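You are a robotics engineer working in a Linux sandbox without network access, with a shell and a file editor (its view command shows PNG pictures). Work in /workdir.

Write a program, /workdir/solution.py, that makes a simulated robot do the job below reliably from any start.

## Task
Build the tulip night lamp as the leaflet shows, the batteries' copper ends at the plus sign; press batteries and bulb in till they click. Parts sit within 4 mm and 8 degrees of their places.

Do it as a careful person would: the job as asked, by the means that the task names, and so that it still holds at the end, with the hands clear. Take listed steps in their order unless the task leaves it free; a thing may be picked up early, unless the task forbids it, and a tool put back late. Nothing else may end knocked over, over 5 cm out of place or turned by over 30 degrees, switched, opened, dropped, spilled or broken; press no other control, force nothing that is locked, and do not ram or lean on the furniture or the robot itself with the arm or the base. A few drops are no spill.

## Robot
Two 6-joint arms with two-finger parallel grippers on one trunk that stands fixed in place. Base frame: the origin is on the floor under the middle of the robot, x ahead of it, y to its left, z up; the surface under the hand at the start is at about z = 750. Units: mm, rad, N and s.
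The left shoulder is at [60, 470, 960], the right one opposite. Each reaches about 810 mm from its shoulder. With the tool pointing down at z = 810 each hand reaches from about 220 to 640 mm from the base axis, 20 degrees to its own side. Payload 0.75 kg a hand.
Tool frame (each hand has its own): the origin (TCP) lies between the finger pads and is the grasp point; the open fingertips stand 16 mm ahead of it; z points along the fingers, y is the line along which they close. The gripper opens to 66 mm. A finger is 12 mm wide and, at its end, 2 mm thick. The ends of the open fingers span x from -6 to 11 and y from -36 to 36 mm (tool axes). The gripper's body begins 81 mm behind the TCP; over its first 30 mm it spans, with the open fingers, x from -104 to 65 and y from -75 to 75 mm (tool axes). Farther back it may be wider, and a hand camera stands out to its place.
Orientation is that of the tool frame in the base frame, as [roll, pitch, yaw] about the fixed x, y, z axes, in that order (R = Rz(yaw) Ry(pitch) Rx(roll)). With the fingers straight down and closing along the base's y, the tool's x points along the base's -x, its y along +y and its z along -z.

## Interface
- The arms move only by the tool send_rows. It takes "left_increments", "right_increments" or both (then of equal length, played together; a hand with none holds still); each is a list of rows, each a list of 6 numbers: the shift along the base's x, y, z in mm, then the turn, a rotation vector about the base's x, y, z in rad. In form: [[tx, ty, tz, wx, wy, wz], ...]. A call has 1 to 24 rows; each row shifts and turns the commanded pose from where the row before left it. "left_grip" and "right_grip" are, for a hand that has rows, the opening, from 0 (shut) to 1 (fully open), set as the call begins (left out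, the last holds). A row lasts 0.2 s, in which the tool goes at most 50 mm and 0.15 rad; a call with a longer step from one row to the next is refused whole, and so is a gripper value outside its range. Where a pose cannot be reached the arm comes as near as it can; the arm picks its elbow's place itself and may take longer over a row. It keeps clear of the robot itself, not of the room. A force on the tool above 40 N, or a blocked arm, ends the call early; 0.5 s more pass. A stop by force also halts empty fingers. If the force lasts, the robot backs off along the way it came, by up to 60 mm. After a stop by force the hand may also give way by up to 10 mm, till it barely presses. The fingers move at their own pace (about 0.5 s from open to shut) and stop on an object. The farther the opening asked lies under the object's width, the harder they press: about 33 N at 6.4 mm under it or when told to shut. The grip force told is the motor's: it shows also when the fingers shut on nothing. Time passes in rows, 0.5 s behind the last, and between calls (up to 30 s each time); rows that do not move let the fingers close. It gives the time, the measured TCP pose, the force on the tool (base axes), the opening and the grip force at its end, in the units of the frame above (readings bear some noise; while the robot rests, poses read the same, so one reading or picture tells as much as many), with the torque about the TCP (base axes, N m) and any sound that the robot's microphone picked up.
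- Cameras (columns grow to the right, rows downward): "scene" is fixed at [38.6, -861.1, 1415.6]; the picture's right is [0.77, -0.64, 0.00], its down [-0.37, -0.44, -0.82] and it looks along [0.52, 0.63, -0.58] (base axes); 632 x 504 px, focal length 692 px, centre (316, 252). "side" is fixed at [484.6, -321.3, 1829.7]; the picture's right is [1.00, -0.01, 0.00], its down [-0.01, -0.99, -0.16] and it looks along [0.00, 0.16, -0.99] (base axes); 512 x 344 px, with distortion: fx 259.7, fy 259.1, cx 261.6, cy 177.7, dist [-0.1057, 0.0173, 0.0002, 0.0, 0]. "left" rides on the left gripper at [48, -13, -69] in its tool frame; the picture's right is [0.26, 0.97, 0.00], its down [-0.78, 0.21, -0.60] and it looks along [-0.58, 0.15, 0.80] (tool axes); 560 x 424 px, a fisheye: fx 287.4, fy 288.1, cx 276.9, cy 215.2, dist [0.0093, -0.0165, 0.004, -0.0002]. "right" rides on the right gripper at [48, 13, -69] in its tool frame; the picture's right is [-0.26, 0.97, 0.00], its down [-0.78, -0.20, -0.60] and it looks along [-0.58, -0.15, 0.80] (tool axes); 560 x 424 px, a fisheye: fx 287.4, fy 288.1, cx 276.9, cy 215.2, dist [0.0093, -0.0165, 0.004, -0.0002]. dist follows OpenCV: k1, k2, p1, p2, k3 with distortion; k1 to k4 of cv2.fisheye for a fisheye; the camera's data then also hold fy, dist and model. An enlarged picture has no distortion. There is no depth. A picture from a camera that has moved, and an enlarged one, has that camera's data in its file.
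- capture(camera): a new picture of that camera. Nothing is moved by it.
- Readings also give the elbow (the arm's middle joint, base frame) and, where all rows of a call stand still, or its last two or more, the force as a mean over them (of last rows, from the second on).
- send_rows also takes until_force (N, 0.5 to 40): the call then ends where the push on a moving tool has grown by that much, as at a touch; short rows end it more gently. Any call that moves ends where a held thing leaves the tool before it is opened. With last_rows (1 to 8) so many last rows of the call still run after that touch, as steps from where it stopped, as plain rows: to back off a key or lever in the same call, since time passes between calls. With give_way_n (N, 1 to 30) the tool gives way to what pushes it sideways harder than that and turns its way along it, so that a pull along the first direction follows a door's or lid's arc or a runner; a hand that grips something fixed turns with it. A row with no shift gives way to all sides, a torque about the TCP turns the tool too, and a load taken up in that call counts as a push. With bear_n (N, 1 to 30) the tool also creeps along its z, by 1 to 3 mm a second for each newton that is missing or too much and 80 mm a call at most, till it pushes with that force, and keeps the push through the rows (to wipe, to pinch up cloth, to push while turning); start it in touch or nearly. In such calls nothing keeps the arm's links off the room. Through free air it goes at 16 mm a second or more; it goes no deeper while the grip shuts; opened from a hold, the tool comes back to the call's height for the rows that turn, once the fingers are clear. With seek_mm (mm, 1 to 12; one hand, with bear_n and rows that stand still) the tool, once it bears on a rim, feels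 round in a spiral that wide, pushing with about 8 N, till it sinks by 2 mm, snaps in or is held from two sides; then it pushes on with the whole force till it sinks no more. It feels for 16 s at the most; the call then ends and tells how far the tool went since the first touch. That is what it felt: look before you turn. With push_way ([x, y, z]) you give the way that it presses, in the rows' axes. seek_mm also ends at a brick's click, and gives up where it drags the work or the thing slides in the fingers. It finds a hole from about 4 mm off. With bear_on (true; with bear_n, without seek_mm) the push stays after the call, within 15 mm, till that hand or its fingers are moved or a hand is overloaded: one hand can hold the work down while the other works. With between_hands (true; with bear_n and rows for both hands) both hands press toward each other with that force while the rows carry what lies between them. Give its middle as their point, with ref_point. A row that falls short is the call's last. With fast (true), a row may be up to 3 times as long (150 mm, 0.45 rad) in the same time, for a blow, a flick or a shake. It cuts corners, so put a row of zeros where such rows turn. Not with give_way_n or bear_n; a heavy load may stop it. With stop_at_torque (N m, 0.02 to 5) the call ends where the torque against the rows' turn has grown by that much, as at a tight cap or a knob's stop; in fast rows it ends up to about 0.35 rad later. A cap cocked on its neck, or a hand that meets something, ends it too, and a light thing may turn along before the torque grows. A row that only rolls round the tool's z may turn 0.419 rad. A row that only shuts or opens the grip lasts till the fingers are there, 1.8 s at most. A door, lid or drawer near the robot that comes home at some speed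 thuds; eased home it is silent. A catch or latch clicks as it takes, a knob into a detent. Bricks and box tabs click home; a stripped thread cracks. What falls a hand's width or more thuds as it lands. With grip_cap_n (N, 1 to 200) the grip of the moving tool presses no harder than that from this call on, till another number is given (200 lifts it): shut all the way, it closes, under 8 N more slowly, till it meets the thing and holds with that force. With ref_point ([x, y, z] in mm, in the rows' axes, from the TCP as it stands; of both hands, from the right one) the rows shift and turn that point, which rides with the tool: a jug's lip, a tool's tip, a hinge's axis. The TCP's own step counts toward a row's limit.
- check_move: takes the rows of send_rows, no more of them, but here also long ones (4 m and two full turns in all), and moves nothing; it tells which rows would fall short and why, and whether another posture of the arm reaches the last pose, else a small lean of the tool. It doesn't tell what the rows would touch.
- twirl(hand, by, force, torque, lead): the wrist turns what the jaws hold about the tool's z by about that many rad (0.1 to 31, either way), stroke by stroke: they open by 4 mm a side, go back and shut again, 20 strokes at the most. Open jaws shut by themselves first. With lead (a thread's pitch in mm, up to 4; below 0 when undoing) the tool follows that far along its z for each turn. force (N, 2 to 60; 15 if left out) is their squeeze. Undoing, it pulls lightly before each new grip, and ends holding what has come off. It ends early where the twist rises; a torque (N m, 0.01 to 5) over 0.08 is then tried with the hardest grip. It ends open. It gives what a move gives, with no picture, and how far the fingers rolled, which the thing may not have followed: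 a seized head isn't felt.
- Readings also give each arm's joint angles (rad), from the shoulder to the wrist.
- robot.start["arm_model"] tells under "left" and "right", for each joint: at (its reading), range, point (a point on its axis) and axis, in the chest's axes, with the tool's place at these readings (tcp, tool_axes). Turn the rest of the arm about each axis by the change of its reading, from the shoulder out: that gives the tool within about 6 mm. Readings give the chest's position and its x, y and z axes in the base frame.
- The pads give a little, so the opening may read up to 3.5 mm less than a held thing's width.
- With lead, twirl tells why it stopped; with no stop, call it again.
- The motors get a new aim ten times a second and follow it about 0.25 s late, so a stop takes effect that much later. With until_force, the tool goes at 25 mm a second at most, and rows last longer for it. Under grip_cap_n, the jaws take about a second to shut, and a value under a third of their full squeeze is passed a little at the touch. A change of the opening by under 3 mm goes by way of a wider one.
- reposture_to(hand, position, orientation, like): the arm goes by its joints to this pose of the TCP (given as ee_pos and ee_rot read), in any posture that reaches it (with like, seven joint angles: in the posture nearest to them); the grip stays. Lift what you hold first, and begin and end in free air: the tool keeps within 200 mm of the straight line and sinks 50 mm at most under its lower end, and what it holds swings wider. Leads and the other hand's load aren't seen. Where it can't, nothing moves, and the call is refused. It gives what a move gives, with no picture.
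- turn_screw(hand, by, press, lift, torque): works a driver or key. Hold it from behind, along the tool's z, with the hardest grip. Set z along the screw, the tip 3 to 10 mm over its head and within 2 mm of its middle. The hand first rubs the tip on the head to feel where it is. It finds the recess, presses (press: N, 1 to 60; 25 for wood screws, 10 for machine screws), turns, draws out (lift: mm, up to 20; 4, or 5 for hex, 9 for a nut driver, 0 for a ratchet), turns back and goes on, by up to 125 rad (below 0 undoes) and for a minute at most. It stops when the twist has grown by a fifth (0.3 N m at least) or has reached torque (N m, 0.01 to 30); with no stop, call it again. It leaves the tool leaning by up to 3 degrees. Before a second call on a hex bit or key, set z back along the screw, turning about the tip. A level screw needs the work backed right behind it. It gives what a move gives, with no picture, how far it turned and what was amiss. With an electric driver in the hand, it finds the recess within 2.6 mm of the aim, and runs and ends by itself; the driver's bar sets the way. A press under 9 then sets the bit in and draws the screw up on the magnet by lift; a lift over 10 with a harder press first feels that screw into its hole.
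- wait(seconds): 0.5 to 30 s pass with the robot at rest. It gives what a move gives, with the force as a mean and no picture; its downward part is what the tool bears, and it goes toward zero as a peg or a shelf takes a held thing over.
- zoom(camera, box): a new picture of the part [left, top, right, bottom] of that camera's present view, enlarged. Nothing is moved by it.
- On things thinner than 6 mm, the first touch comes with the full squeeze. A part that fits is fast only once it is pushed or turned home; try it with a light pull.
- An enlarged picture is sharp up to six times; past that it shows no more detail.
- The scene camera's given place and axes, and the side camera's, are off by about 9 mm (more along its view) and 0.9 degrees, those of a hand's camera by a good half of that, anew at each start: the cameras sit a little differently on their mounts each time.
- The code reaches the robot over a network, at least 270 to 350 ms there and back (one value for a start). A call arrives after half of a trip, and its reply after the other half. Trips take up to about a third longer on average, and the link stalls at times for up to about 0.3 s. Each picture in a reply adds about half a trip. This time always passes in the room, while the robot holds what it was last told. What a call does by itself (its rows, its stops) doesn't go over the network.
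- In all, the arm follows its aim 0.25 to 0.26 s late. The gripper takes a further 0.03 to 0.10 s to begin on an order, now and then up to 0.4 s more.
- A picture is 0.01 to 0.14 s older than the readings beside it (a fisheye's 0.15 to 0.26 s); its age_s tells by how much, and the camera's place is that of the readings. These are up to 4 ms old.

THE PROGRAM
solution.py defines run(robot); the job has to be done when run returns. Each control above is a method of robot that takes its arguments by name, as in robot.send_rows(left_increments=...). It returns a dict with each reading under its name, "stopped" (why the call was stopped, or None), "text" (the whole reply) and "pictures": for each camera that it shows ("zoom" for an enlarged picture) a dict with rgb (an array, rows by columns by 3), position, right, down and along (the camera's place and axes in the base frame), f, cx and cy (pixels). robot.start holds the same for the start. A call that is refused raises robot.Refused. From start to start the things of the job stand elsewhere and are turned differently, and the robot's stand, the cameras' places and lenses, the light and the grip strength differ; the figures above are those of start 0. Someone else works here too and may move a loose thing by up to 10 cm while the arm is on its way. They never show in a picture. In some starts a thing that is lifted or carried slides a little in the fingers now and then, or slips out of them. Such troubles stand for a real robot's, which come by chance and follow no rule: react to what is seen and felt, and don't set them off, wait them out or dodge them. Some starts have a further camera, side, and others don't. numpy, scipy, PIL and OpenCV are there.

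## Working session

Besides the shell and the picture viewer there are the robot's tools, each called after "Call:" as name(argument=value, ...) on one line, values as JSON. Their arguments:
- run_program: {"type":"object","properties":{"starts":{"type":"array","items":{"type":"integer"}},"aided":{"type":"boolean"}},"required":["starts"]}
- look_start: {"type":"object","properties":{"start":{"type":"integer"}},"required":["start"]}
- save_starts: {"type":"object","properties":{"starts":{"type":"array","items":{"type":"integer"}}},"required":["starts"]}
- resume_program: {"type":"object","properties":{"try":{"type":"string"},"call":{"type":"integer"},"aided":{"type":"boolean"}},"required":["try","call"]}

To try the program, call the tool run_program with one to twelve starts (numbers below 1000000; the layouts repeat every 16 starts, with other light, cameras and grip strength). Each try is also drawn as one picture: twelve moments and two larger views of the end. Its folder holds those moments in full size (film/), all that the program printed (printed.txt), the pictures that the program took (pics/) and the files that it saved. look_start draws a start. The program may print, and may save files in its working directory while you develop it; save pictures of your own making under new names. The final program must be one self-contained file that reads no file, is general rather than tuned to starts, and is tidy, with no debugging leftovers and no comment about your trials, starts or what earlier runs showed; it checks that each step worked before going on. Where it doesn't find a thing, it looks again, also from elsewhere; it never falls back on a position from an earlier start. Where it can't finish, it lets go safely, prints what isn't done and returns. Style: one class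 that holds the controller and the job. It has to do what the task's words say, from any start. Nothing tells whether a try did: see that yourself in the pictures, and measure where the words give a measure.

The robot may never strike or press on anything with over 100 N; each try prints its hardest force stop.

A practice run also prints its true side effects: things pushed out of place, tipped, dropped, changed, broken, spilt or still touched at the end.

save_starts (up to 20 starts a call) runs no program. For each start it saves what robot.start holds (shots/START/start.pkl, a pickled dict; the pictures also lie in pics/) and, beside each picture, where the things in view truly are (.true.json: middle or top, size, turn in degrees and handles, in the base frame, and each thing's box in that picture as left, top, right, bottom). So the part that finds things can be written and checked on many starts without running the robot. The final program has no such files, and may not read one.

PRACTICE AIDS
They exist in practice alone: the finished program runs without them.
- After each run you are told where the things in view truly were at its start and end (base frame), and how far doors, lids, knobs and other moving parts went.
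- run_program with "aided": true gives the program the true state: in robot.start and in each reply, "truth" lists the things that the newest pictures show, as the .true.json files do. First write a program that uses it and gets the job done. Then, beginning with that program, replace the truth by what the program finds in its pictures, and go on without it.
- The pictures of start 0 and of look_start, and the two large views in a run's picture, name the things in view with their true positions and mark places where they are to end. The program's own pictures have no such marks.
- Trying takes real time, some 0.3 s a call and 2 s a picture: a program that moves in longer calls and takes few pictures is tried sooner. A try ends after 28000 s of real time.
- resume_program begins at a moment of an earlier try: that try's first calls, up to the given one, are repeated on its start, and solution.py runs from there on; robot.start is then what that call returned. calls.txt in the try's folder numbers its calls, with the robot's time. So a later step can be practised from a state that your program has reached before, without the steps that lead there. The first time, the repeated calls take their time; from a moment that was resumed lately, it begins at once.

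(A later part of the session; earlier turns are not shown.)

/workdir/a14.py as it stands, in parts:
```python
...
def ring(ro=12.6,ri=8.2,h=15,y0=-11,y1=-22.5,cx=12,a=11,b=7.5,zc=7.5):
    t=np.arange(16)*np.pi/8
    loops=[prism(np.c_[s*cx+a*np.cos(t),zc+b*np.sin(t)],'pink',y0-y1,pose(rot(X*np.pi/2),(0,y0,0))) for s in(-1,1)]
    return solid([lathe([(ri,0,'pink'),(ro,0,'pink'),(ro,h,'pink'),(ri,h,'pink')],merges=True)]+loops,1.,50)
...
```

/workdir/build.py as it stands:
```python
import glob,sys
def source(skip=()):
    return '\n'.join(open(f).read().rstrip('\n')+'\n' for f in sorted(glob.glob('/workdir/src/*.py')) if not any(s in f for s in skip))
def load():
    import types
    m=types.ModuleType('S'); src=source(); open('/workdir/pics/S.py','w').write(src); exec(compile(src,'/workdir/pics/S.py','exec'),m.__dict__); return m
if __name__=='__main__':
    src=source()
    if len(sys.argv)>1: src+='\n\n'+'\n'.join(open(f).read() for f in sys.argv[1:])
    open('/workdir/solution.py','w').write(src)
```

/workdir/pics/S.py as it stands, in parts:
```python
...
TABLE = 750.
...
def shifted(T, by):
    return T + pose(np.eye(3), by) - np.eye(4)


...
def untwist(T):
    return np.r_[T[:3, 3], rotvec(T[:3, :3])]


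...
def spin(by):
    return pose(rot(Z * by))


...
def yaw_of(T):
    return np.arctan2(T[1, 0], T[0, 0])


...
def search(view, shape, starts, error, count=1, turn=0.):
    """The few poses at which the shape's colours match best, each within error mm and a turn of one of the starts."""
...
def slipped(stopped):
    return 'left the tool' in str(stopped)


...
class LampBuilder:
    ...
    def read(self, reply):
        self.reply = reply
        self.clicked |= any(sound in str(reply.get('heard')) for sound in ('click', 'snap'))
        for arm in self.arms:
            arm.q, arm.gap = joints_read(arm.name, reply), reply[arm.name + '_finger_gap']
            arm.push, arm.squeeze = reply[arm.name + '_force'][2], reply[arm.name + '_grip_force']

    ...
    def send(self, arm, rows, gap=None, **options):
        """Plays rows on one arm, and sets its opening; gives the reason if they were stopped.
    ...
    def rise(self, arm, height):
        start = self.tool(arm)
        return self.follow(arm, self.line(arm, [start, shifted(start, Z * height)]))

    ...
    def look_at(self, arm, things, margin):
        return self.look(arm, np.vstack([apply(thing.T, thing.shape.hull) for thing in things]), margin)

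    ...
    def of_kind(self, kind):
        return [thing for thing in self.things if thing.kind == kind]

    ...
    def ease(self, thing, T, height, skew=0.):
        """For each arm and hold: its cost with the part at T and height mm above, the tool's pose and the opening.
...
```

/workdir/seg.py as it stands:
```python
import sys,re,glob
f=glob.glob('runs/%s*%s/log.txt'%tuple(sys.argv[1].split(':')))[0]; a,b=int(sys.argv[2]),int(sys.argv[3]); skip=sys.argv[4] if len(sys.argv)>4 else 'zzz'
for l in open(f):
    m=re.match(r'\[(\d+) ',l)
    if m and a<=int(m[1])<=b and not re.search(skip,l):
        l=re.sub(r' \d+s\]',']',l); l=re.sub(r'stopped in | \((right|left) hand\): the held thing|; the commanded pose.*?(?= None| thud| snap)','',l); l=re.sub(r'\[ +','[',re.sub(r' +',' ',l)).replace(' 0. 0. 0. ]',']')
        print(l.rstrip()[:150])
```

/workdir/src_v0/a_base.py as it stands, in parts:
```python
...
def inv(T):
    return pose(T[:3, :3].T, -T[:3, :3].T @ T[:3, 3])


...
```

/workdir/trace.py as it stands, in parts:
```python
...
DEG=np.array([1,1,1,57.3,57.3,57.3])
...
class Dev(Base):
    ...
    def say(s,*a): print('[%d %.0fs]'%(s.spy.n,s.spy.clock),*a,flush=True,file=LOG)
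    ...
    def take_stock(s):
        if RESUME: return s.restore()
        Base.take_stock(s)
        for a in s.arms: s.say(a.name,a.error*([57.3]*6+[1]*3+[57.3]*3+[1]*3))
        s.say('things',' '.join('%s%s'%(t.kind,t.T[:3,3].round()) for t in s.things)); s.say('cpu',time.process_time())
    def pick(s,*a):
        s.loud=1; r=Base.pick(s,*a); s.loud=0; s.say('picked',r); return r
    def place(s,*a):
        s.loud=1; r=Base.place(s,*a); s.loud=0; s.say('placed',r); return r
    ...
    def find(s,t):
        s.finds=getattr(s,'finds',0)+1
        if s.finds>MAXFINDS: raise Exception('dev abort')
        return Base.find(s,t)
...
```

```bash
cd /workdir; grep -n "'ring'" src_02*/e_reach.py src_v0/*.py | grep handling; python3 - <<'E'
import re,glob
for f in sorted(glob.glob('runs/0[12][0-9]_*/log.txt')):
    if int(f[5:8])>23: continue
    L=open(f).read().split('\n')
    for i,l in enumerate(L):
        if 'plan ring' in l:
            seg=[]
            for m in L[i+1:]:
                if 'plan ' in m or '=== ' in m: break
                seg.append(m)
            out=[]
            for j,m in enumerate(seg):
                g=re.search(r'gap ([\d.]+) g([-\d.]+)',m)
                if g and re.search(r'mv . \[0\. 0\. 0\. 0\. 0\. 0\.\]',m): out.append('%s/%s'%(g[1],g[2]))
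                if 'picked' in m:
                    gg=[re.search(r'gap ([\d.]+) g([-\d.]+)',x) for x in seg[:j]]; gg=[x for x in gg if x]
                    out.append('P' +('+ %s/%s'%(gg[-1][1],gg[-1][2]) if 'True' in m and gg else '-'))
                if 'sunk' in m: out.append('sunk'+m.split()[-1])
                if 'seated' in m: out.append('s'+'/'.join(m.split()[-3:-1]))
                if 'lost' in m: out.append('LOST')
            print(f[5:8]+':'+f.split('start')[1].split('/')[0],l.split('cost')[1].replace('final ','').replace('lean','l').replace('gap','g')[:40],' '.join(out)[:130])
E
```

```text
src_023/e_reach.py:159:    'ring': handling(ring_holds(), 16, 28, 52, stop=1, within=.7, squeeze=8, shut=.925, soft=True),
src_024/e_reach.py:160:    'ring': handling(ring_holds(), 16, 28, 52, stop=1, within=.7, squeeze=8, shut=.925, soft=True),
src_025/e_reach.py:160:    'ring': handling(ring_holds(), 16, 28, 52, stop=2, within=.7, shut=.93, soft=True),
src_027/e_reach.py:161:    'ring': handling(ring_holds(), 16, 28, 52, stop=2, within=.7, shut=.93, soft=True, catch=19),
src_028/e_reach.py:169:    'ring': handling(ring_holds(), 16, 28, 52, stop=2, within=.7, shut=.93, soft=True, catch=19),
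017:11  0.1 l -0 g 39 P-
017:11  0.1 l -0 g 39 P-
017:11  0.1 l -0 g 39 P-
017:11  0.1 l -0 g 39 P-
017:11  0.1 l -0 g 39 P-
018:11  0.1 l -0 g 39 P- sunk15.11 s22.33/2.61 sunk10.91 s9.61/0.83 sunk8.68 s18.03/7.66
019:11  0.1 l -0 g 39 P- sunk-2.19 s1.95/1.07
020:11  0.1 l -0 g 39 P- sunk-1.41 s0.36/0.69
021:19  1.6 l 30 g 39 P- sunk0.93 s2.45/2.67
021:19  0.0 l -0 g 39 P-
021:19  0.0 l 15 g 39 P- LOST sunk5.25 s5.38/0.36
021:20  0.6 l 15 g 39 P-
021:20  1.0 l 15 g 39 P- sunk-0.2 s1.39/2.11
021:25  0.6 l 15 g 39 P- sunk0.3 s2.3/0.83
021:26  6.2 via [424.8   2.5 758. ] l 15 g 49 P-
021:26  6.8 via [420.4   5.1 758. ] l 15 g 39 P-
021:26  7.0 via [424.8   2.5 758. ] l 30 g 49 P-
021:26  7.3 via [420.4  -5.1 758. ] l -15 g 39 P- sunk-1.26 s3.75/0.77
021:26  2.7 l 30 g 49 P-
021:26  4.6 l 15 g 49 P-
021:26  5.2 l -30 g 49 P-
022:19  2.7 l 30 g 39 P- sunk-1.25 s11.61/15.84 sunk5.29 s6.93/2.38
022:19  2.0 l -15 g 39 P- sunk1.07 s1.68/1.54
022:19  0.4 l -0 g 39 P- sunk-1.39 s1.56/1.31
022:19  0.4 l -0 g 39 P- LOST
022:21  0.2 l -0 g 39 P- sunk-1.5 s1.13/0.78
022:21  0.4 l -0 g 39 P-
022:21  0.4 l 15 g 39 P- sunk-0.29 s0.72/2.31
022:21  0.5 l 15 g 39 P-
022:26  13.9 via [416.1   2.5 758. ] l 15 g 39 P-
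022:26  11.6 via [416.1   2.5 758. ] l 15 g 33 P- sunk0.62 s5.17/1.63
022:26  6.7 l 15 g 39 P- sunk-1.11 s0.78/1.04
022:26  0.0 l 15 g 39 P- LOST
023:34  3.3 l -0 g 49 P- sunk3.0 s3.13/2.21
023:36  0.7 l -0 g 39 P- sunk1.45 s1.57/2.39
023:37  0.6 l -0 g 39 LOST P-
023:37  0.8 l -15 g 39 P- LOST
023:37  0.8 l -15 g 39 LOST P-
023:37  1.9 l -0 g 39 P- sunk-2.19 s2.51/2.76
023:38  1.6 l -15 g 39 P-
023:38  3.1 l -15 g 33 LOST P-
023:38  3.6 l -15 g 39 LOST P-
023:38  5.1 l -15 g 33 LOST P-
023:38  5.4 l 30 g 49 LOST P-
023:38  5.8 l -15 g 39 P- sunk0.82 s0.34/0.2
023:39  0.8 l -15 g 39 P- sunk1.52 s1.04/1.57
023:40  4.5 l 30 g 39 P- sunk1.39 s1.68/1.51
023:45  0.3 l -0 g 39 P- sunk1.13 s1.87/3.3
023:45  0.4 l 15 g 39 LOST P-
023:45  0.3 l -0 g 39 LOST P-
023:45  8.8 via [246.5 -47.5 750. ] l 30 g 49 LOST P-
023:45  10.3 via [246.5 -47.5 750. ] l 30 g 43 LOST P-
023:45  10.7 via [246.5 -47.5 750. ] l -30 g 49 P- LOST
023:45  10.7 via [246.5 -47.5 750. ] l -30 g 49 P- LOST
023:46  12.7 via [315.7 -32.5 750. ] l 30 g 49 P- sunk2.99 s4.99/3.22
023:46  2.7 l 30 g 39 LOST P-
023:46  4.1 l 30 g 33 LOST P-
023:46  4.6 l 30 g 39 P- sunk1.2 s2.64/2.15
```

```bash
cd /workdir; awk '/install ring/{f=1} f' runs/031_start108/log.txt | cut -c1-165 | head -60; echo; awk '/install ring/{f=1} f' runs/031_start122/log.txt | cut -c1-165 | sed -n 121,175p
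```

```text
[372 689s] === install ring
[374 695s] fit find ring 0.96 moved [-17.6   6.1  -1.2  -0.4  -0.2   0.6] vs [-14.9  12.8   2.5]
[377 705s] fit track ring 0.89 moved [ 0.4 -1.1  0.2  0.3  0.1  0.1] vs [-14.4  11.7   2.8]
[377 705s] plan ring [ 319.1 -169.1  751.5] right cost 1.1 final lean -0 gap 39
[378 711s]     mv r [  -0.8  -47.7  -36.   -49.1  -51.7 -272.4] -> [ 326.2 -141.4  883.4] F [ 6.7  7.1 -1.1] gap 39.4 g0.0
[379 717s]     mv r [  -0.8  -47.7  -36.   -49.1  -51.7 -272.4] -> [ 328.6 -156.9  885.9] F [ 6.7  5.4 -0.8] gap 39.4 g0.1
[380 722s]     mv r [  -0.8  -47.7  -36.   -49.1  -51.7 -272.4] -> [ 331.1 -178.3  853.1] F [1.9 1.2 3.2] gap 39.4 g0.0
[381 724s]     mv r [  -0.8  -47.7  -36.   -49.1  -51.7 -272.4] -> [ 327.1 -180.4  797.2] F [1.1 0.7 2.7] gap 39.4 g0.1
[382 724s] fit track ring 0.91 moved [ 1.2  1.9 -0.1 -0.1  0.   0.1] vs [-13.2  13.6   2.7]
[383 728s]     mv r [-5.3  7.6 -3.5 -5.8 -1.3  3.5] -> [ 320.6 -174.8  793.9] F [1.4 0.  2.7] gap 39.4 g0.2
[384 729s]     mv r [-1.6  2.7 -9.4  0.   0.   0. ] -> [ 318.5 -172.8  783.8] F [ 0.5 -0.4  3.3] gap 39.4 g0.1
[385 731s]     mv r [ 0.5  0.7 -7.7  0.   0.   0. ] -> [ 317.3 -173.4  774.4] F [-0.7 -1.1  2.3] gap 39.4 g0.0
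[386 732s]     mv r [ 1.5  1.5 -6.   0.   0.   0. ] -> [ 316.6 -174.2  767.6] F [-2.2 -3.7  2.7] gap 38.9 g0.1
[387 734s]   ! right stopped in row 2 (right hand): the held thing left the tool; the commanded pose is now the None F [-0.7 -0.5  0.7]
[387 734s]     mv r [0. 0. 0. 0. 0. 0.] -> [ 316.8 -173.1  767.9] F [-0.7 -0.5  0.7] gap 24.2 g0.6
[388 737s]     mv r [0. 0. 0. 0. 0. 0.] -> [ 317.6 -173.1  767.8] F [0.8 1.  0.4] gap 25.0 g7.4
[389 739s]     mv r [ 2.5  2.7 51.8  0.7 -0.6 -0. ] -> [ 314.8 -174.1  807.3] F [-0.5 -1.1 -3.7] gap 24.2 g0.0
[390 739s] fit slid ring 0.56 moved [  4.    1.1 -20.  -21.4   5.5   0. ] vs [-9.6 16.6 19.5]
[390 739s] lost ring [ 316.2 -168.   750.2]
[391 743s]     mv r [0. 0. 0. 0. 0. 0.] -> [ 315.3 -173.4  808.8] F [-1.6 -1.2 -2.8] gap 39.1 g0.1
[392 745s]     mv r [-0.5 -0.5 40.1  0.   0.   0. ] -> [ 314.8 -172.7  847.5] F [-0.9 -1.1 -4.7] gap 39.1 g0.1
[392 745s] picked False
[394 748s] fit find ring 0.94 moved [ 1.7  1.9  1.3  0.5 -0.9 -0.4] vs [-12.6  14.7   2.8]
[396 752s] fit track ring 0.89 moved [-0.9 -0.7  0.3 -0.1  0.2 -0. ] vs [-13.5  14.    3.1]
[396 752s] plan ring [ 317.1 -166.8  751.8] right cost 1.8 final lean -15 gap 39
[397 759s]     mv r [  8.7 -22.9 -43.   12.3  38.7 151.7] -> [ 321.9 -156.6  842.7] F [-1.7 -2.  -2. ] gap 39.4 g0.0
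[398 763s]     mv r [  8.7 -22.9 -43.   12.3  38.7 151.7] -> [ 325.1 -161.3  805.8] F [1.8 2.3 2.2] gap 39.4 g0.1
[399 763s] fit track ring 0.95 moved [-1.3 -1.1 -0.2 -0.1 -0.2  0. ] vs [-14.8  12.9   2.9]
[400 767s]     mv r [ -5.6  -4.9 -10.8  -4.  -10.1   3.4] -> [ 318.2 -169.4  792.4] F [1.8 0.7 1.6] gap 39.4 g0.0
[401 770s]     mv r [-0.   4.3  2.1  1.   0.1  0.1] -> [ 318.5 -164.7  794. ] F [1.9 1.1 2.7] gap 39.4 g0.1
[402 771s]     mv r [-1.5 -0.8 -7.3  0.   0.   0. ] -> [ 317.  -165.7  787.1] F [1.2 1.5 1.6] gap 39.4 g0.0
[403 772s]     mv r [-0.4  0.3 -8.9  0.   0.   0. ] -> [ 316.5 -165.7  777.7] F [1.7 1.1 2.6] gap 39.4 g0.0
[404 774s]     mv r [ 0.1  0.3 -8.6  0.   0.   0. ] -> [ 316.2 -166.2  769.3] F [1.2 1.9 2.4] gap 39.4 g0.0
[405 776s]   ! right stopped in row 3 (right hand): the held thing left the tool; the commanded pose is now the None F [-0.6 -1.2  0.7]
[405 776s]     mv r [0. 0. 0. 0. 0. 0.] -> [ 315.6 -165.8  768.5] F [-0.6 -1.2  0.7] gap 23.9 g0.0
[406 778s]     mv r [0. 0. 0. 0. 0. 0.] -> [ 315.6 -165.8  768.5] F [0.1 0.3 0. ] gap 24.6 g1.6
[407 780s]     mv r [ 1.8  3.1 52.   0.8 -0.4  0. ] -> [ 313.7 -167.   808.2] F [-0.6 -1.  -3.6] gap 24.6 g2.1
[408 780s] fit held ring 0.86 moved [-0.3  1.   0.2 -0.1  0.8  0.2] vs [-14.9  12.    2.9]
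[408 780s] picked True
[409 786s]     mv r [ 150.7  -62.6  161.6   26.7  -13.2 -203.7] -> [ 371.2 -175.3 1021.2] F [-6.5 -4.5 -1.8] gap 24.6 g2.1
[410 792s]     mv r [ 150.7  -62.6  161.6   26.7  -13.2 -203.7] -> [ 478.4 -217.5 1011. ] F [3.9 2.2 3.1] gap 24.6 g1.5
[411 794s]     mv r [ 150.7  -62.6  161.6   26.7  -13.2 -203.7] -> [ 476.  -214.5  987.4] F [3.5 2.2 2.7] gap 24.6 g1.4
[412 794s] fit track dome 0.91 moved [ 0.8  0.9  0.9  0.1  0.3 -0. ] vs [-12.2  16.5   0.8]
[412 794s] fit held ring 0.84 moved [ 0.2  0.6 -0.6  3.6 -2.3 -0. ] vs [-11.7  16.8   2.3]
[413 799s]   ! right None thud F [4.  0.9 2.9]
[413 799s]     mv r [ -6.7 -11.9   1.6  -9.6  -7.7  -3.6] -> [ 467.5 -226.8  986.1] F [4.  0.9 2.9] gap 24.1 g0.0
[414 800s]     mv r [ 0.4  3.8 -4.3  0.   0.   0. ] -> [ 467.6 -223.9  985.8] F [1.  1.3 3.5] gap 24.1 g0.1
[415 800s] fit track dome 0.94 moved [ 0.2 -0.2 -0.  -0.1 -0.   0. ] vs [-12.1  16.4   0.8]
[415 800s] fit slid ring 0.15 moved [  6.    8.4 -11.   27.  -25.    0.1] vs [ 44.1 140.4 204.3]
[415 800s] lost ring [ 466.6 -224.   928. ]
[416 804s]     mv r [ 0.3  0.3 30.2  1.  -1.7  0. ] -> [ 466.4 -222.9  994.1] F [-0.8 -1.  -3.5] gap 24.1 g0.2
[416 804s] placed False
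[419 814s] fit find ring 0.43 moved [-12.9 -12.9 -27.6 -33.9  -4.5   2.2] vs [ 25.7 127.3 152.2]
[421 814s] fit detect ring 0.61 moved [ 16.7 -15.5  -8.3  26.8   8.5 174.1] vs [228.  149.9  22. ]
[422 814s] fit detect ring 0.30 moved [ -0.9 -11.5  14.5  -0.6   0.3  -0.6] vs [215.1 142.1  41.2]
[423 814s] fit detect ring 0.70 moved [17.9  4.8 -2.9 14.2 38.9 52.1] vs [226.  161.   32.3]
[424 814s] fit detect ring 0.00 moved [  -6.8  -15.6   -8.5   -0.    -0.  -120. ] vs [242.  270.1  55.4]
[426 835s] fit find ring 0.68 moved [ -2.9  -9.4 -10.1  -6.7  26.9  -6.3] vs [218.9 150.7  22.9]
[428 840s] fit track ring 0.09 moved [-1.5  0.9  5.4 -2.  -0.  -0.9] vs [217.3 151.3  28.6]
[430 840s] fit detect ring 0.37 moved [ 7.5  0.4 14.2  2.   0.9 20.2] vs [212.9 400.3  19.2]

[535 1084s]     mv r [ 0.5  0.5 -9.1  0.   0.   0. ] -> [381.9 -11.9 777.1] F [-2.1 -1.8  1.8] gap 33.0 g0.1
[536 1085s]   ! right stopped in row 2 (right hand): the held thing left the tool; the commanded pose is now the None F [-1.2  0.1  0.5]
[536 1085s]     mv r [0. 0. 0. 0. 0. 0.] -> [382.  -11.2 777. ] F [-1.2  0.1  0.5] gap 27.1 g0.0
[537 1086s]   ! right stopped in row 2 (right hand): the held thing left the tool; the commanded pose is now the None F [-0.2  0.   0.2]
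[537 1086s]     mv r [0. 0. 0. 0. 0. 0.] -> [382.  -11.2 777. ] F [-0.2  0.   0.2] gap 24.3 g1.5
[538 1089s]     mv r [ 2.4  2.1 55.6  0.7 -0.8  0.1] -> [380.7 -12.2 814.6] F [-1.4 -1.1 -3.4] gap 24.4 g2.2
[539 1089s] fit held ring 0.77 moved [-0.2  1.2 -1.   1.5  1.   0.5] vs [-1.8  3.1 -1. ]
[539 1089s] picked True
[540 1096s]     mv r [ 203.5 -217.3  168.2  -26.4    0.1 -122. ] -> [ 500.5 -115.7 1007.7] F [-10.7  -7.9  -3.9] gap 24.4 g1.9
[541 1099s]     mv r [ 203.5 -217.3  168.2  -26.4    0.1 -122. ] -> [ 570.  -214.  1011.6] F [-0.7  0.5  0.1] gap 24.4 g2.0
[542 1099s] fit track dome 0.84 moved [ 0.1  0.6  0.8  0.  -0.   0. ] vs [-0.9  5.3  0.4]
[542 1099s] fit held ring 0.75 moved [-0.1  0.1  0.3  0.6  0.1  0.1] vs [-0.1  4.   0.4]
[543 1104s]     mv r [ 17.1 -12.3 -22.9   0.4  -7.1 -11.3] -> [ 589.6 -230.3  969.6] F [13.4  6.2  4.7] gap 24.5 g2.3
[544 1107s]     mv r [-3.5  5.3 18.8  1.4 -1.8  1.9] -> [ 586.  -224.3  984.1] F [12.9  6.7  2.8] gap 24.4 g2.3
[545 1107s] fit track dome 0.81 moved [-0.1 -0.5 -0.4 -0.  -0.  -0. ] vs [-1.   4.9  0.1]
[545 1107s] fit held ring 0.78 moved [ 0.1  0.   0.2  0.4 -0.6 -0.2] vs [-0.1  4.1  0.3]
[546 1110s]     mv r [ -0.1  -0.4 -11.    0.    0.    0. ] -> [ 585.6 -224.3  973.3] F [13.4  6.3  2.4] gap 24.4 g1.8
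[547 1110s] fit track dome 0.82 moved [-0.  -0.1  0.1 -0.  -0.  -0. ] vs [-1.   4.8  0.2]
[547 1110s] fit held ring 0.78 moved [ 0.  -0.   0.   0.1  0.1 -0.1] vs [-0.6  4.   0.5]
[548 1112s]     mv r [ 0.3 -0.5 -3.5  0.   0.   0. ] -> [ 585.1 -224.3  969. ] F [12.3  7.5  2.7] gap 24.4 g2.4
[549 1114s]     mv r [ 0.7 -0.5 -2.8  0.   0.   0. ] -> [ 585.2 -224.5  967.8] F [12.9  6.3  3.5] gap 24.4 g2.1
[550 1115s]     mv r [ 0.4 -0.3 -1.5  0.   0.   0. ] -> [ 585.7 -224.4  967.7] F [9.9 6.4 2.6] gap 24.4 g1.9
[551 1116s]     mv r [ 0.1 -0.4 -1.5  0.   0.   0. ] -> [ 586.1 -224.4  967. ] F [11.5  6.4  2.9] gap 24.4 g1.6
[552 1117s]     mv r [-0.2 -0.2 -0.8  0.   0.   0. ] -> [ 585.8 -225.1  965.7] F [12.7  7.1  1.8] gap 24.2 g1.4
[553 1117s] fit track dome 0.80 moved [ 0.1  0.   0.  -0.  -0.1  0. ] vs [-1.   4.8  0.2]
[553 1117s] fit held ring 0.81 moved [-0.1  0.1  0.4  0.  -1.4 -0.3] vs [-0.6  4.4  1.2]
[553 1117s] stage 21 [ 0.2  0.1 20.9] [ 1.2 -1.3]
[554 1120s]     mv r [ 0.   0.2 -3.9  0.   0.   0. ] -> [ 585.6 -225.2  965. ] F [11.5  5.6  2.9] gap 24.1 g1.2
[555 1121s]     mv r [ 0.2  0.2 -3.2  0.   0.   0. ] -> [ 585.8 -225.3  963.9] F [6.8 3.9 1.7] gap 24.3 g2.2
[556 1123s]     mv r [-0.   0.3 -2.1  0.   0.   0. ] -> [ 586.1 -225.2  961.3] F [11.5  5.8  5.2] gap 24.4 g2.6
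[557 1123s] fit track dome 0.82 moved [-0.2  0.2  0.1  0.   0.   0. ] vs [-1.1  5.   0.3]
[557 1123s] fit held ring 0.86 moved [ 0.4 -0.   1.9 -0.2 -7.4 -1.7] vs [-0.8  4.6  0.9]
[557 1123s] stage 17 [ 0.2  1.1 18.3] [ 2.3 -9. ]
[558 1125s]     mv r [ 1.   0.5 17.9 -0.8  1.5  0.3] -> [ 585.9 -225.6  990.3] F [-12.1  -7.4  -4.6] gap 24.4 g3.0
[559 1129s]     mv r [ -7.3  -8.  -12.1  -0.3   8.4   1.6] -> [ 579.6 -233.8  981.3] F [3.5 1.5 2. ] gap 24.1 g2.0
[560 1129s] fit track dome 0.20 moved [-0.1 -0.3 -0.6  0.  -0.   0. ] vs [  6.7  13.7 -19.3]
[561 1132s]     mv r [-19.6  -9.4  61.4   0.7  -1.3   0.3] -> [ 563.6 -240.3 1020.7] F [ 8.5  4.1 -0.3] gap 24.1 g2.1
[562 1134s]   ! right stopped in row 6 (right hand): the held thing left the tool; the commanded pose is now the None F [-10.7  -5.1  -5.6]
[562 1134s]     mv r [-272.9 -195.8   44.     1.9    4.3    5.5] -> [ 549.  -253.4 1034.5] F [-10.7  -5.1  -5.6] gap 24.0 g2.4
[563 1138s]     mv r [-260.5 -181.    41.1    2.     3.9    6.1] -> [ 291.  -426.1 1078.7] F [3.8 1.8 3.1] gap 24.0 g2.0
[564 1144s]     mv l [ 132.5 -533.3 -167.9  -10.4  -38.6  -51.3] -> [419.  -99.4 913.7] F [-3.5  8.8  0.9] gap 65.9 g0.0
[565 1145s]     mv l [ 132.5 -533.3 -167.9  -10.4  -38.6  -51.3] -> [419.1 -99.7 913.7] F [-3.5  7.2  1. ] gap 65.9 g0.0
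[566 1145s] fit find lamp 0.93 moved [ 0.2 -0.4  0.6  0.1  0.5 -3.3] vs [-0.4  4.   0.9]
[567 1149s]     mv l [-53.9   1.4 164.2 -10.2   2.7  17.3] -> [ 369.4 -106.8 1048.7] F [ 0.7 -1.1 -2.8] gap 65.9 g0.0
[568 1149s] fit find dome 0.92 moved [-1.9 -1.6 -0.8 -0.1 -0.4 -2.1] vs [-0.3  5.   0.1]
[569 1155s]     mv l [-80.9 540.6  13.4  13.   40.1  32.4] -> [ 296.3  443.7 1095.8] F [ 5.4 -0.8  2. ] gap 65.9 g0.1
[570 1156s]     mv r [0. 0. 0. 0. 0. 0.] -> [ 289.9 -426.6 1078.1] F [1.4 0.3 0.7] gap 24.0 g2.2
[571 1162s]     mv r [ 289.4  192.1 -108.4   -4.8   -1.5  -11.6] -> [ 578.6 -243.5  969. ] F [ 2.9 -0.3  5. ] gap 24.1 g1.9
[572 1162s] fit track dome 0.88 moved [ 1.6  2.6  0.4 -0.1 -0.  -0. ] vs [-0.8  4.8  0.5]
[572 1162s] fit held ring 0.83 moved [ 0.   0.   0.  -0.1 -0.5  0.1] vs [-0.7  4.4  1. ]
[573 1165s]     mv r [-13.7  -6.6  36.2   0.3  -0.6   0.3] -> [ 566.3 -248.7  979.3] F [ 5.6  1.6 -0.4] gap 24.2 g2.0
[574 1170s]     mv r [-275.7 -185.8   88.8    5.9    0.5   11.2] -> [ 291.8 -427.1 1094.9] F [4.6 1.3 3.3] gap 24.2 g2.2
[575 1176s]     mv l [ 209.2 -493.  -185.4  -27.9  -36.6  -67.7] -> [495.  -48.2 902.4] F [-6.8  6.7  0.7] gap 65.9 g0.0
[576 1176s] fit find lamp 0.95 moved [ 0.2 -0.3 -0.5  0.3  0.5  2.6] vs [-0.3  4.5  0. ]
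[577 1180s]     mv l [-106.9  -49.9  157.5    3.4  -10.6   26. ] -> [ 390.2 -108.1 1036.8] F [ 1.2 -0.3 -2.8] gap 65.9 g0.2
```

```bash
cd /workdir; cat > x_pinch.py <<'E'
VAR=[('cur',24.2,200,0),('g23',23.,200,0),('g215',21.5,200,0),('two23',23.,200,29.),('cap4',22.,4,0),('cap3two',22.,3,30.)]
def grip(s,arm,style,gap):
    name,gap,cap,first=s.var; gap+=s.width-26
    if first: s.send(arm,np.zeros((3,6)),first+s.width-26)
    stopped=s.send(arm,np.zeros((8,6)),gap,grip_cap_n=cap); n=0
    while stopped and n<3:
        n+=1; stopped=s.send(arm,np.zeros((6,6)),None if slipped(stopped) else gap)
    s.rec.append('stops%d %.1f/%.1f'%(n,arm.gap,arm.squeeze))
    v=s.look_at(arm,[s.ring],10); s.rec.append('T'+tr(s))
    cv2.imwrite('g%03d_%s.jpg'%(s.spy.n,name),cv2.resize(np.clip(v.tone,0,255).astype(np.uint8),(360,360))[...,::-1])
def tr(s):
    t=[t for t in s.spy.truth if 'ring' in t['name']]
    return '(z%.0f t%s)'%(t[0]['centre'][2],t[0]['tilt']) if t else '()'
def build(s):
    s.take_stock(); ring=s.ring=s.of_kind('ring')[0]; rng=np.random.default_rng(int(s.spy.start['left_ee_pos'][2]*10)); k0=rng.integers(6)
    for k in range(12):
        s.finds=0; s.var=VAR[(k0+k)%6]; ring.failures=[]; ring.seat=np.eye(4); s.find(ring)
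        if ring.T[2,2]<.9: break
        ways=s.ease(ring,ring.T,41); a=min(ways,key=lambda w:w.cost+w.hold.cost+rng.uniform(0,2.5))
        if a.cost>8: break
        up=(0,2.5)[(k//6+k)%2]; hold=Record(**vars(a.hold)); hold.T=shifted(hold.T,Z*up); s.width=hold.width
        plan=Record(arm=a.arm,hold=hold,gap=a.gap,grasp=shifted(inv(ring.T)@a.tool,Z*up),goal=shifted(spin(yaw_of(ring.T)),np.r_[ring.T[:2,3],TABLE]),final=False,cost=a.cost)
        s.rec=[s.var[0],'up%.1f'%up,'w%d'%hold.width,'lean%.0f'%np.degrees(np.arctan2(-hold.T[2,0],-hold.T[2,2]))]
        ok=s.pick(ring,plan); s.rec.append('P+ %.1f/%.1f'%(a.arm.gap,a.arm.squeeze) if ok else 'P-'); s.rec.append(tr(s))
        if ok:
            s.rec.append(str(untwist(hold.T@a.arm.held)*DEG)); h=a.arm.held
            s.rise(a.arm,90); ok=s.place(ring,plan,None); s.rec.append('placed %s %s'%(ok,untwist(inv(h)@a.arm.held)*DEG))
        s.say('#### ',*s.rec)
Dev.build=build; Dev.grip=grip
E
python3 build.py trace.py x_pinch.py; python3 -c "import solution"; python3 seg.py 031:120 214 380 'mv ' | cut -c1-160 | head -90
```

```text
[214] fit track foot 0.95 moved [-0.2 0.3 0. -0. 0.1 -0. ] vs [0.1 0.6 -0.1]
[214] fit track deck 0.82 moved [0.8 1.1 1.5 -0. 0.3 -0.3] vs [0.9 0.7 0.9]
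[214] checked True 2.04 0.33
[214] === install bulb
[216] fit find bulb 0.87 moved [-2.5 4.4 4.9 -0.1 1.2 -1.7] vs [0.4 1.3 -2.1]
[218] fit track bulb 0.91 moved [-0.8 -1. 1.8 -0.4 1.2 0.7] vs [-0.4 0.6 -0.7]
[218] plan bulb [521. -33.6 754. ] right cost 31.8 via [355.4 -117. 755.2] lean 110 gap 28
[220] fit track bulb 0.85 moved [0.3 -0.4 0.1 0. 0. -0. ] vs [-0.1 0.2 -0.6]
[220] fit track board 0.62 moved [-1.1 -0. -0.5 -0. 0.5 0. ] vs [-0.6 2.6 -0.5]
[224] picked False
[226] fit find bulb 0.85 moved [0.2 0.8 -1.4 0.3 -1. -0. ] vs [0. 0.9 -1.7]
[229] fit track bulb 0.86 moved [0.3 0.3 1.7 -0.3 1. 0.1] vs [0.3 1.3 -0.4]
[229] plan bulb [521.7 -33. 754.4] right cost 30.7 via [388.1 -262.5 755.2] lean 130 gap 66
[232] fit track bulb 0.72 moved [0. -0.7 -0.1 -0.1 0.2 0. ] vs [0.4 0.6 -0.7]
[232] fit track board 0.69 moved [0.7 0. -0. -0. 0. -0. ] vs [0.2 2.6 -0.5]
[241] ! right row 1 (right hand): the force on the tool passed its limit at 40 N (the reading None F [0.6 0.1 -0.7]
[242] picked False
[245] fit find bulb 0.86 moved [6.1 -4.6 0.9 0.8 0.2 -8.8] vs [0.1 1.6 0.3]
[248] fit track bulb 0.86 moved [-0.4 -0.3 -0.9 0.1 -0.3 -0.2] vs [-0.2 1.2 -0.5]
[248] plan bulb [527.4 -38.6 754.3] right cost 22.4 via [382.9 -322.5 755.2] lean -110 gap 22
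[252] fit track bulb 0.85 moved [0.3 0.5 0.8 -0. 0.1 0. ] vs [0.1 1.7 0.2]
[256] picked False
[258] fit find bulb 0.85 moved [0.1 -0.2 -0.3 -0. 0.1 0.1] vs [0.1 1.5 -0.1]
[261] fit track bulb 0.78 moved [-0.5 -0.1 -0.5 0.1 -0.3 -0.1] vs [-0.4 1.4 -0.6]
[261] plan bulb [527.3 -38.4 754.2] right cost 23.2 via [382.9 -322.5 755.2] lean -110 gap 28
[265] fit track bulb 0.85 moved [0.4 0.3 0.8 -0. 0.2 0. ] vs [0. 1.7 0.1]
[271] picked False
[273] fit find bulb 0.81 moved [0.1 -0. -0.2 -0. 0.1 0.1] vs [0.1 1.7 -0.1]
[276] fit track bulb 0.88 moved [0.2 -0.5 -0. -0. 0.2 -0.1] vs [0.3 1.2 -0.2]
[276] plan bulb [528. -38.6 754.8] right cost 21.7 via [382.9 -322.5 755.2] lean -110 gap 22
[279] fit track bulb 0.85 moved [-0.2 0.1 0.5 -0. 0.1 0.1] vs [0.1 1.3 0.3]
[286] picked False
[288] fit find bulb 0.83 moved [0. 0.3 -0.8 0.1 -0.6 -0.1] vs [0.1 1.5 -0.2]
[291] fit track bulb 0.81 moved [0.3 -0.2 -0.1 -0. 0.2 -0.1] vs [0.4 1.2 -0.4]
[291] plan bulb [528.1 -38.5 754.4] right cost 24.3 via [382.9 -322.5 755.2] lean -110 gap 28
[293] fit track bulb 0.84 moved [-0.4 0.3 0.7 -0.1 0.2 0.1] vs [0. 1.6 0.2]
[301] picked False
[303] fit find bulb 0.85 moved [0.2 0.1 -0.4 0. -0.1 0.1] vs [0.2 1.8 -0.2]
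[306] fit track bulb 0.90 moved [-0.3 -0.8 -0.6 0.1 -0.3 -0.2] vs [-0.1 0.9 -0.6]
[306] plan bulb [527.6 -38.9 754.1] right cost 26.3 via [382.9 -322.5 755.2] lean -110 gap 22
[310] fit track bulb 0.84 moved [-0. 0.7 0.9 -0. 0.2 0.1] vs [-0.1 1.7 0.2]
[316] picked False
[318] fit find bulb 0.79 moved [0.4 -0.1 -0.2 -0. 0. 0.2] vs [0.2 1.7 -0. ]
[323] fit track bulb 0.84 moved [0.1 -0.6 -0.5 0.1 -0.2 -0.2] vs [0.3 1. -0.5]
[323] plan bulb [528. -38.8 754.3] right cost 26.6 via [382.9 -322.5 755.2] lean -110 gap 28
[326] fit track bulb 0.86 moved [-0.3 0.6 1. -0.1 0.4 0.1] vs [0. 1.6 0.4]
[335] fit held bulb 0.78 moved [-0.7 0.1 0.2 -0. 0.4 0.6] vs [0.2 0.7 0.4]
[335] picked True
[339] fit held bulb 0.84 moved [0.3 -0.1 -0. -0.8 -0.5 0.4] vs [0.6 0.3 1.2]
[347] sunk -0.32
[349] fit held bulb 0.83 moved [0.2 -0.1 1.6 -2.2 -1.2 0.2] vs [0.2 -0.4 0.7]
[349] seated True 2.89 1.86 False
[351] placed True
[353] fit find bulb 0.91 moved [-2.4 -2.4 -1.5 0.8 0.3 2.6] vs [1. -1.4 -0.4]
[355] fit track bulb 0.86 moved [1.1 0.8 0.5 0.4 0.3 -0.1] vs [2.1 -0.5 0.3]
[355] plan bulb [382.1 -321.6 755.5] right cost 0.8 final lean 55 gap 28
[357] fit track bulb 0.88 moved [-0.1 -0.2 0.1 -0. -0. -0. ] vs [2. -0.7 0.4]
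[364] fit held bulb 0.81 moved [0.3 0.3 0.2 0.3 0.2 -0.2] vs [1.7 -0.2 0.7]
[364] picked True
[367] fit track deck 0.82 moved [0. -0.4 0. 0.2 -0.1 -0. ] vs [0.9 0.3 0.9]
[367] fit held bulb 0.81 moved [0.2 -0.4 -0.2 -0.2 -0. 0. ] vs [-0.1 0.2 -0.6]
[370] fit track deck 0.78 moved [0. 0.2 0.1 0.1 -0. -0. ] vs [0.9 0.5 1. ]
[370] fit held bulb 0.84 moved [0.1 -0.1 -0. 0.1 0. -0. ] vs [0.5 0.5 -0.7]
[375] sunk 3.67
[376] ! right None snap F [1.5 1.8 11.4]
[377] seated True 0.55 0.86 True
[379] placed True
[380] fit track deck 0.74 moved [-0.2 0.3 -0.4 -0.1 -0. -0. ] vs [0.7 0.8 0.7]
[380] checked True 0.0 0.0
[380] === install tulip
```

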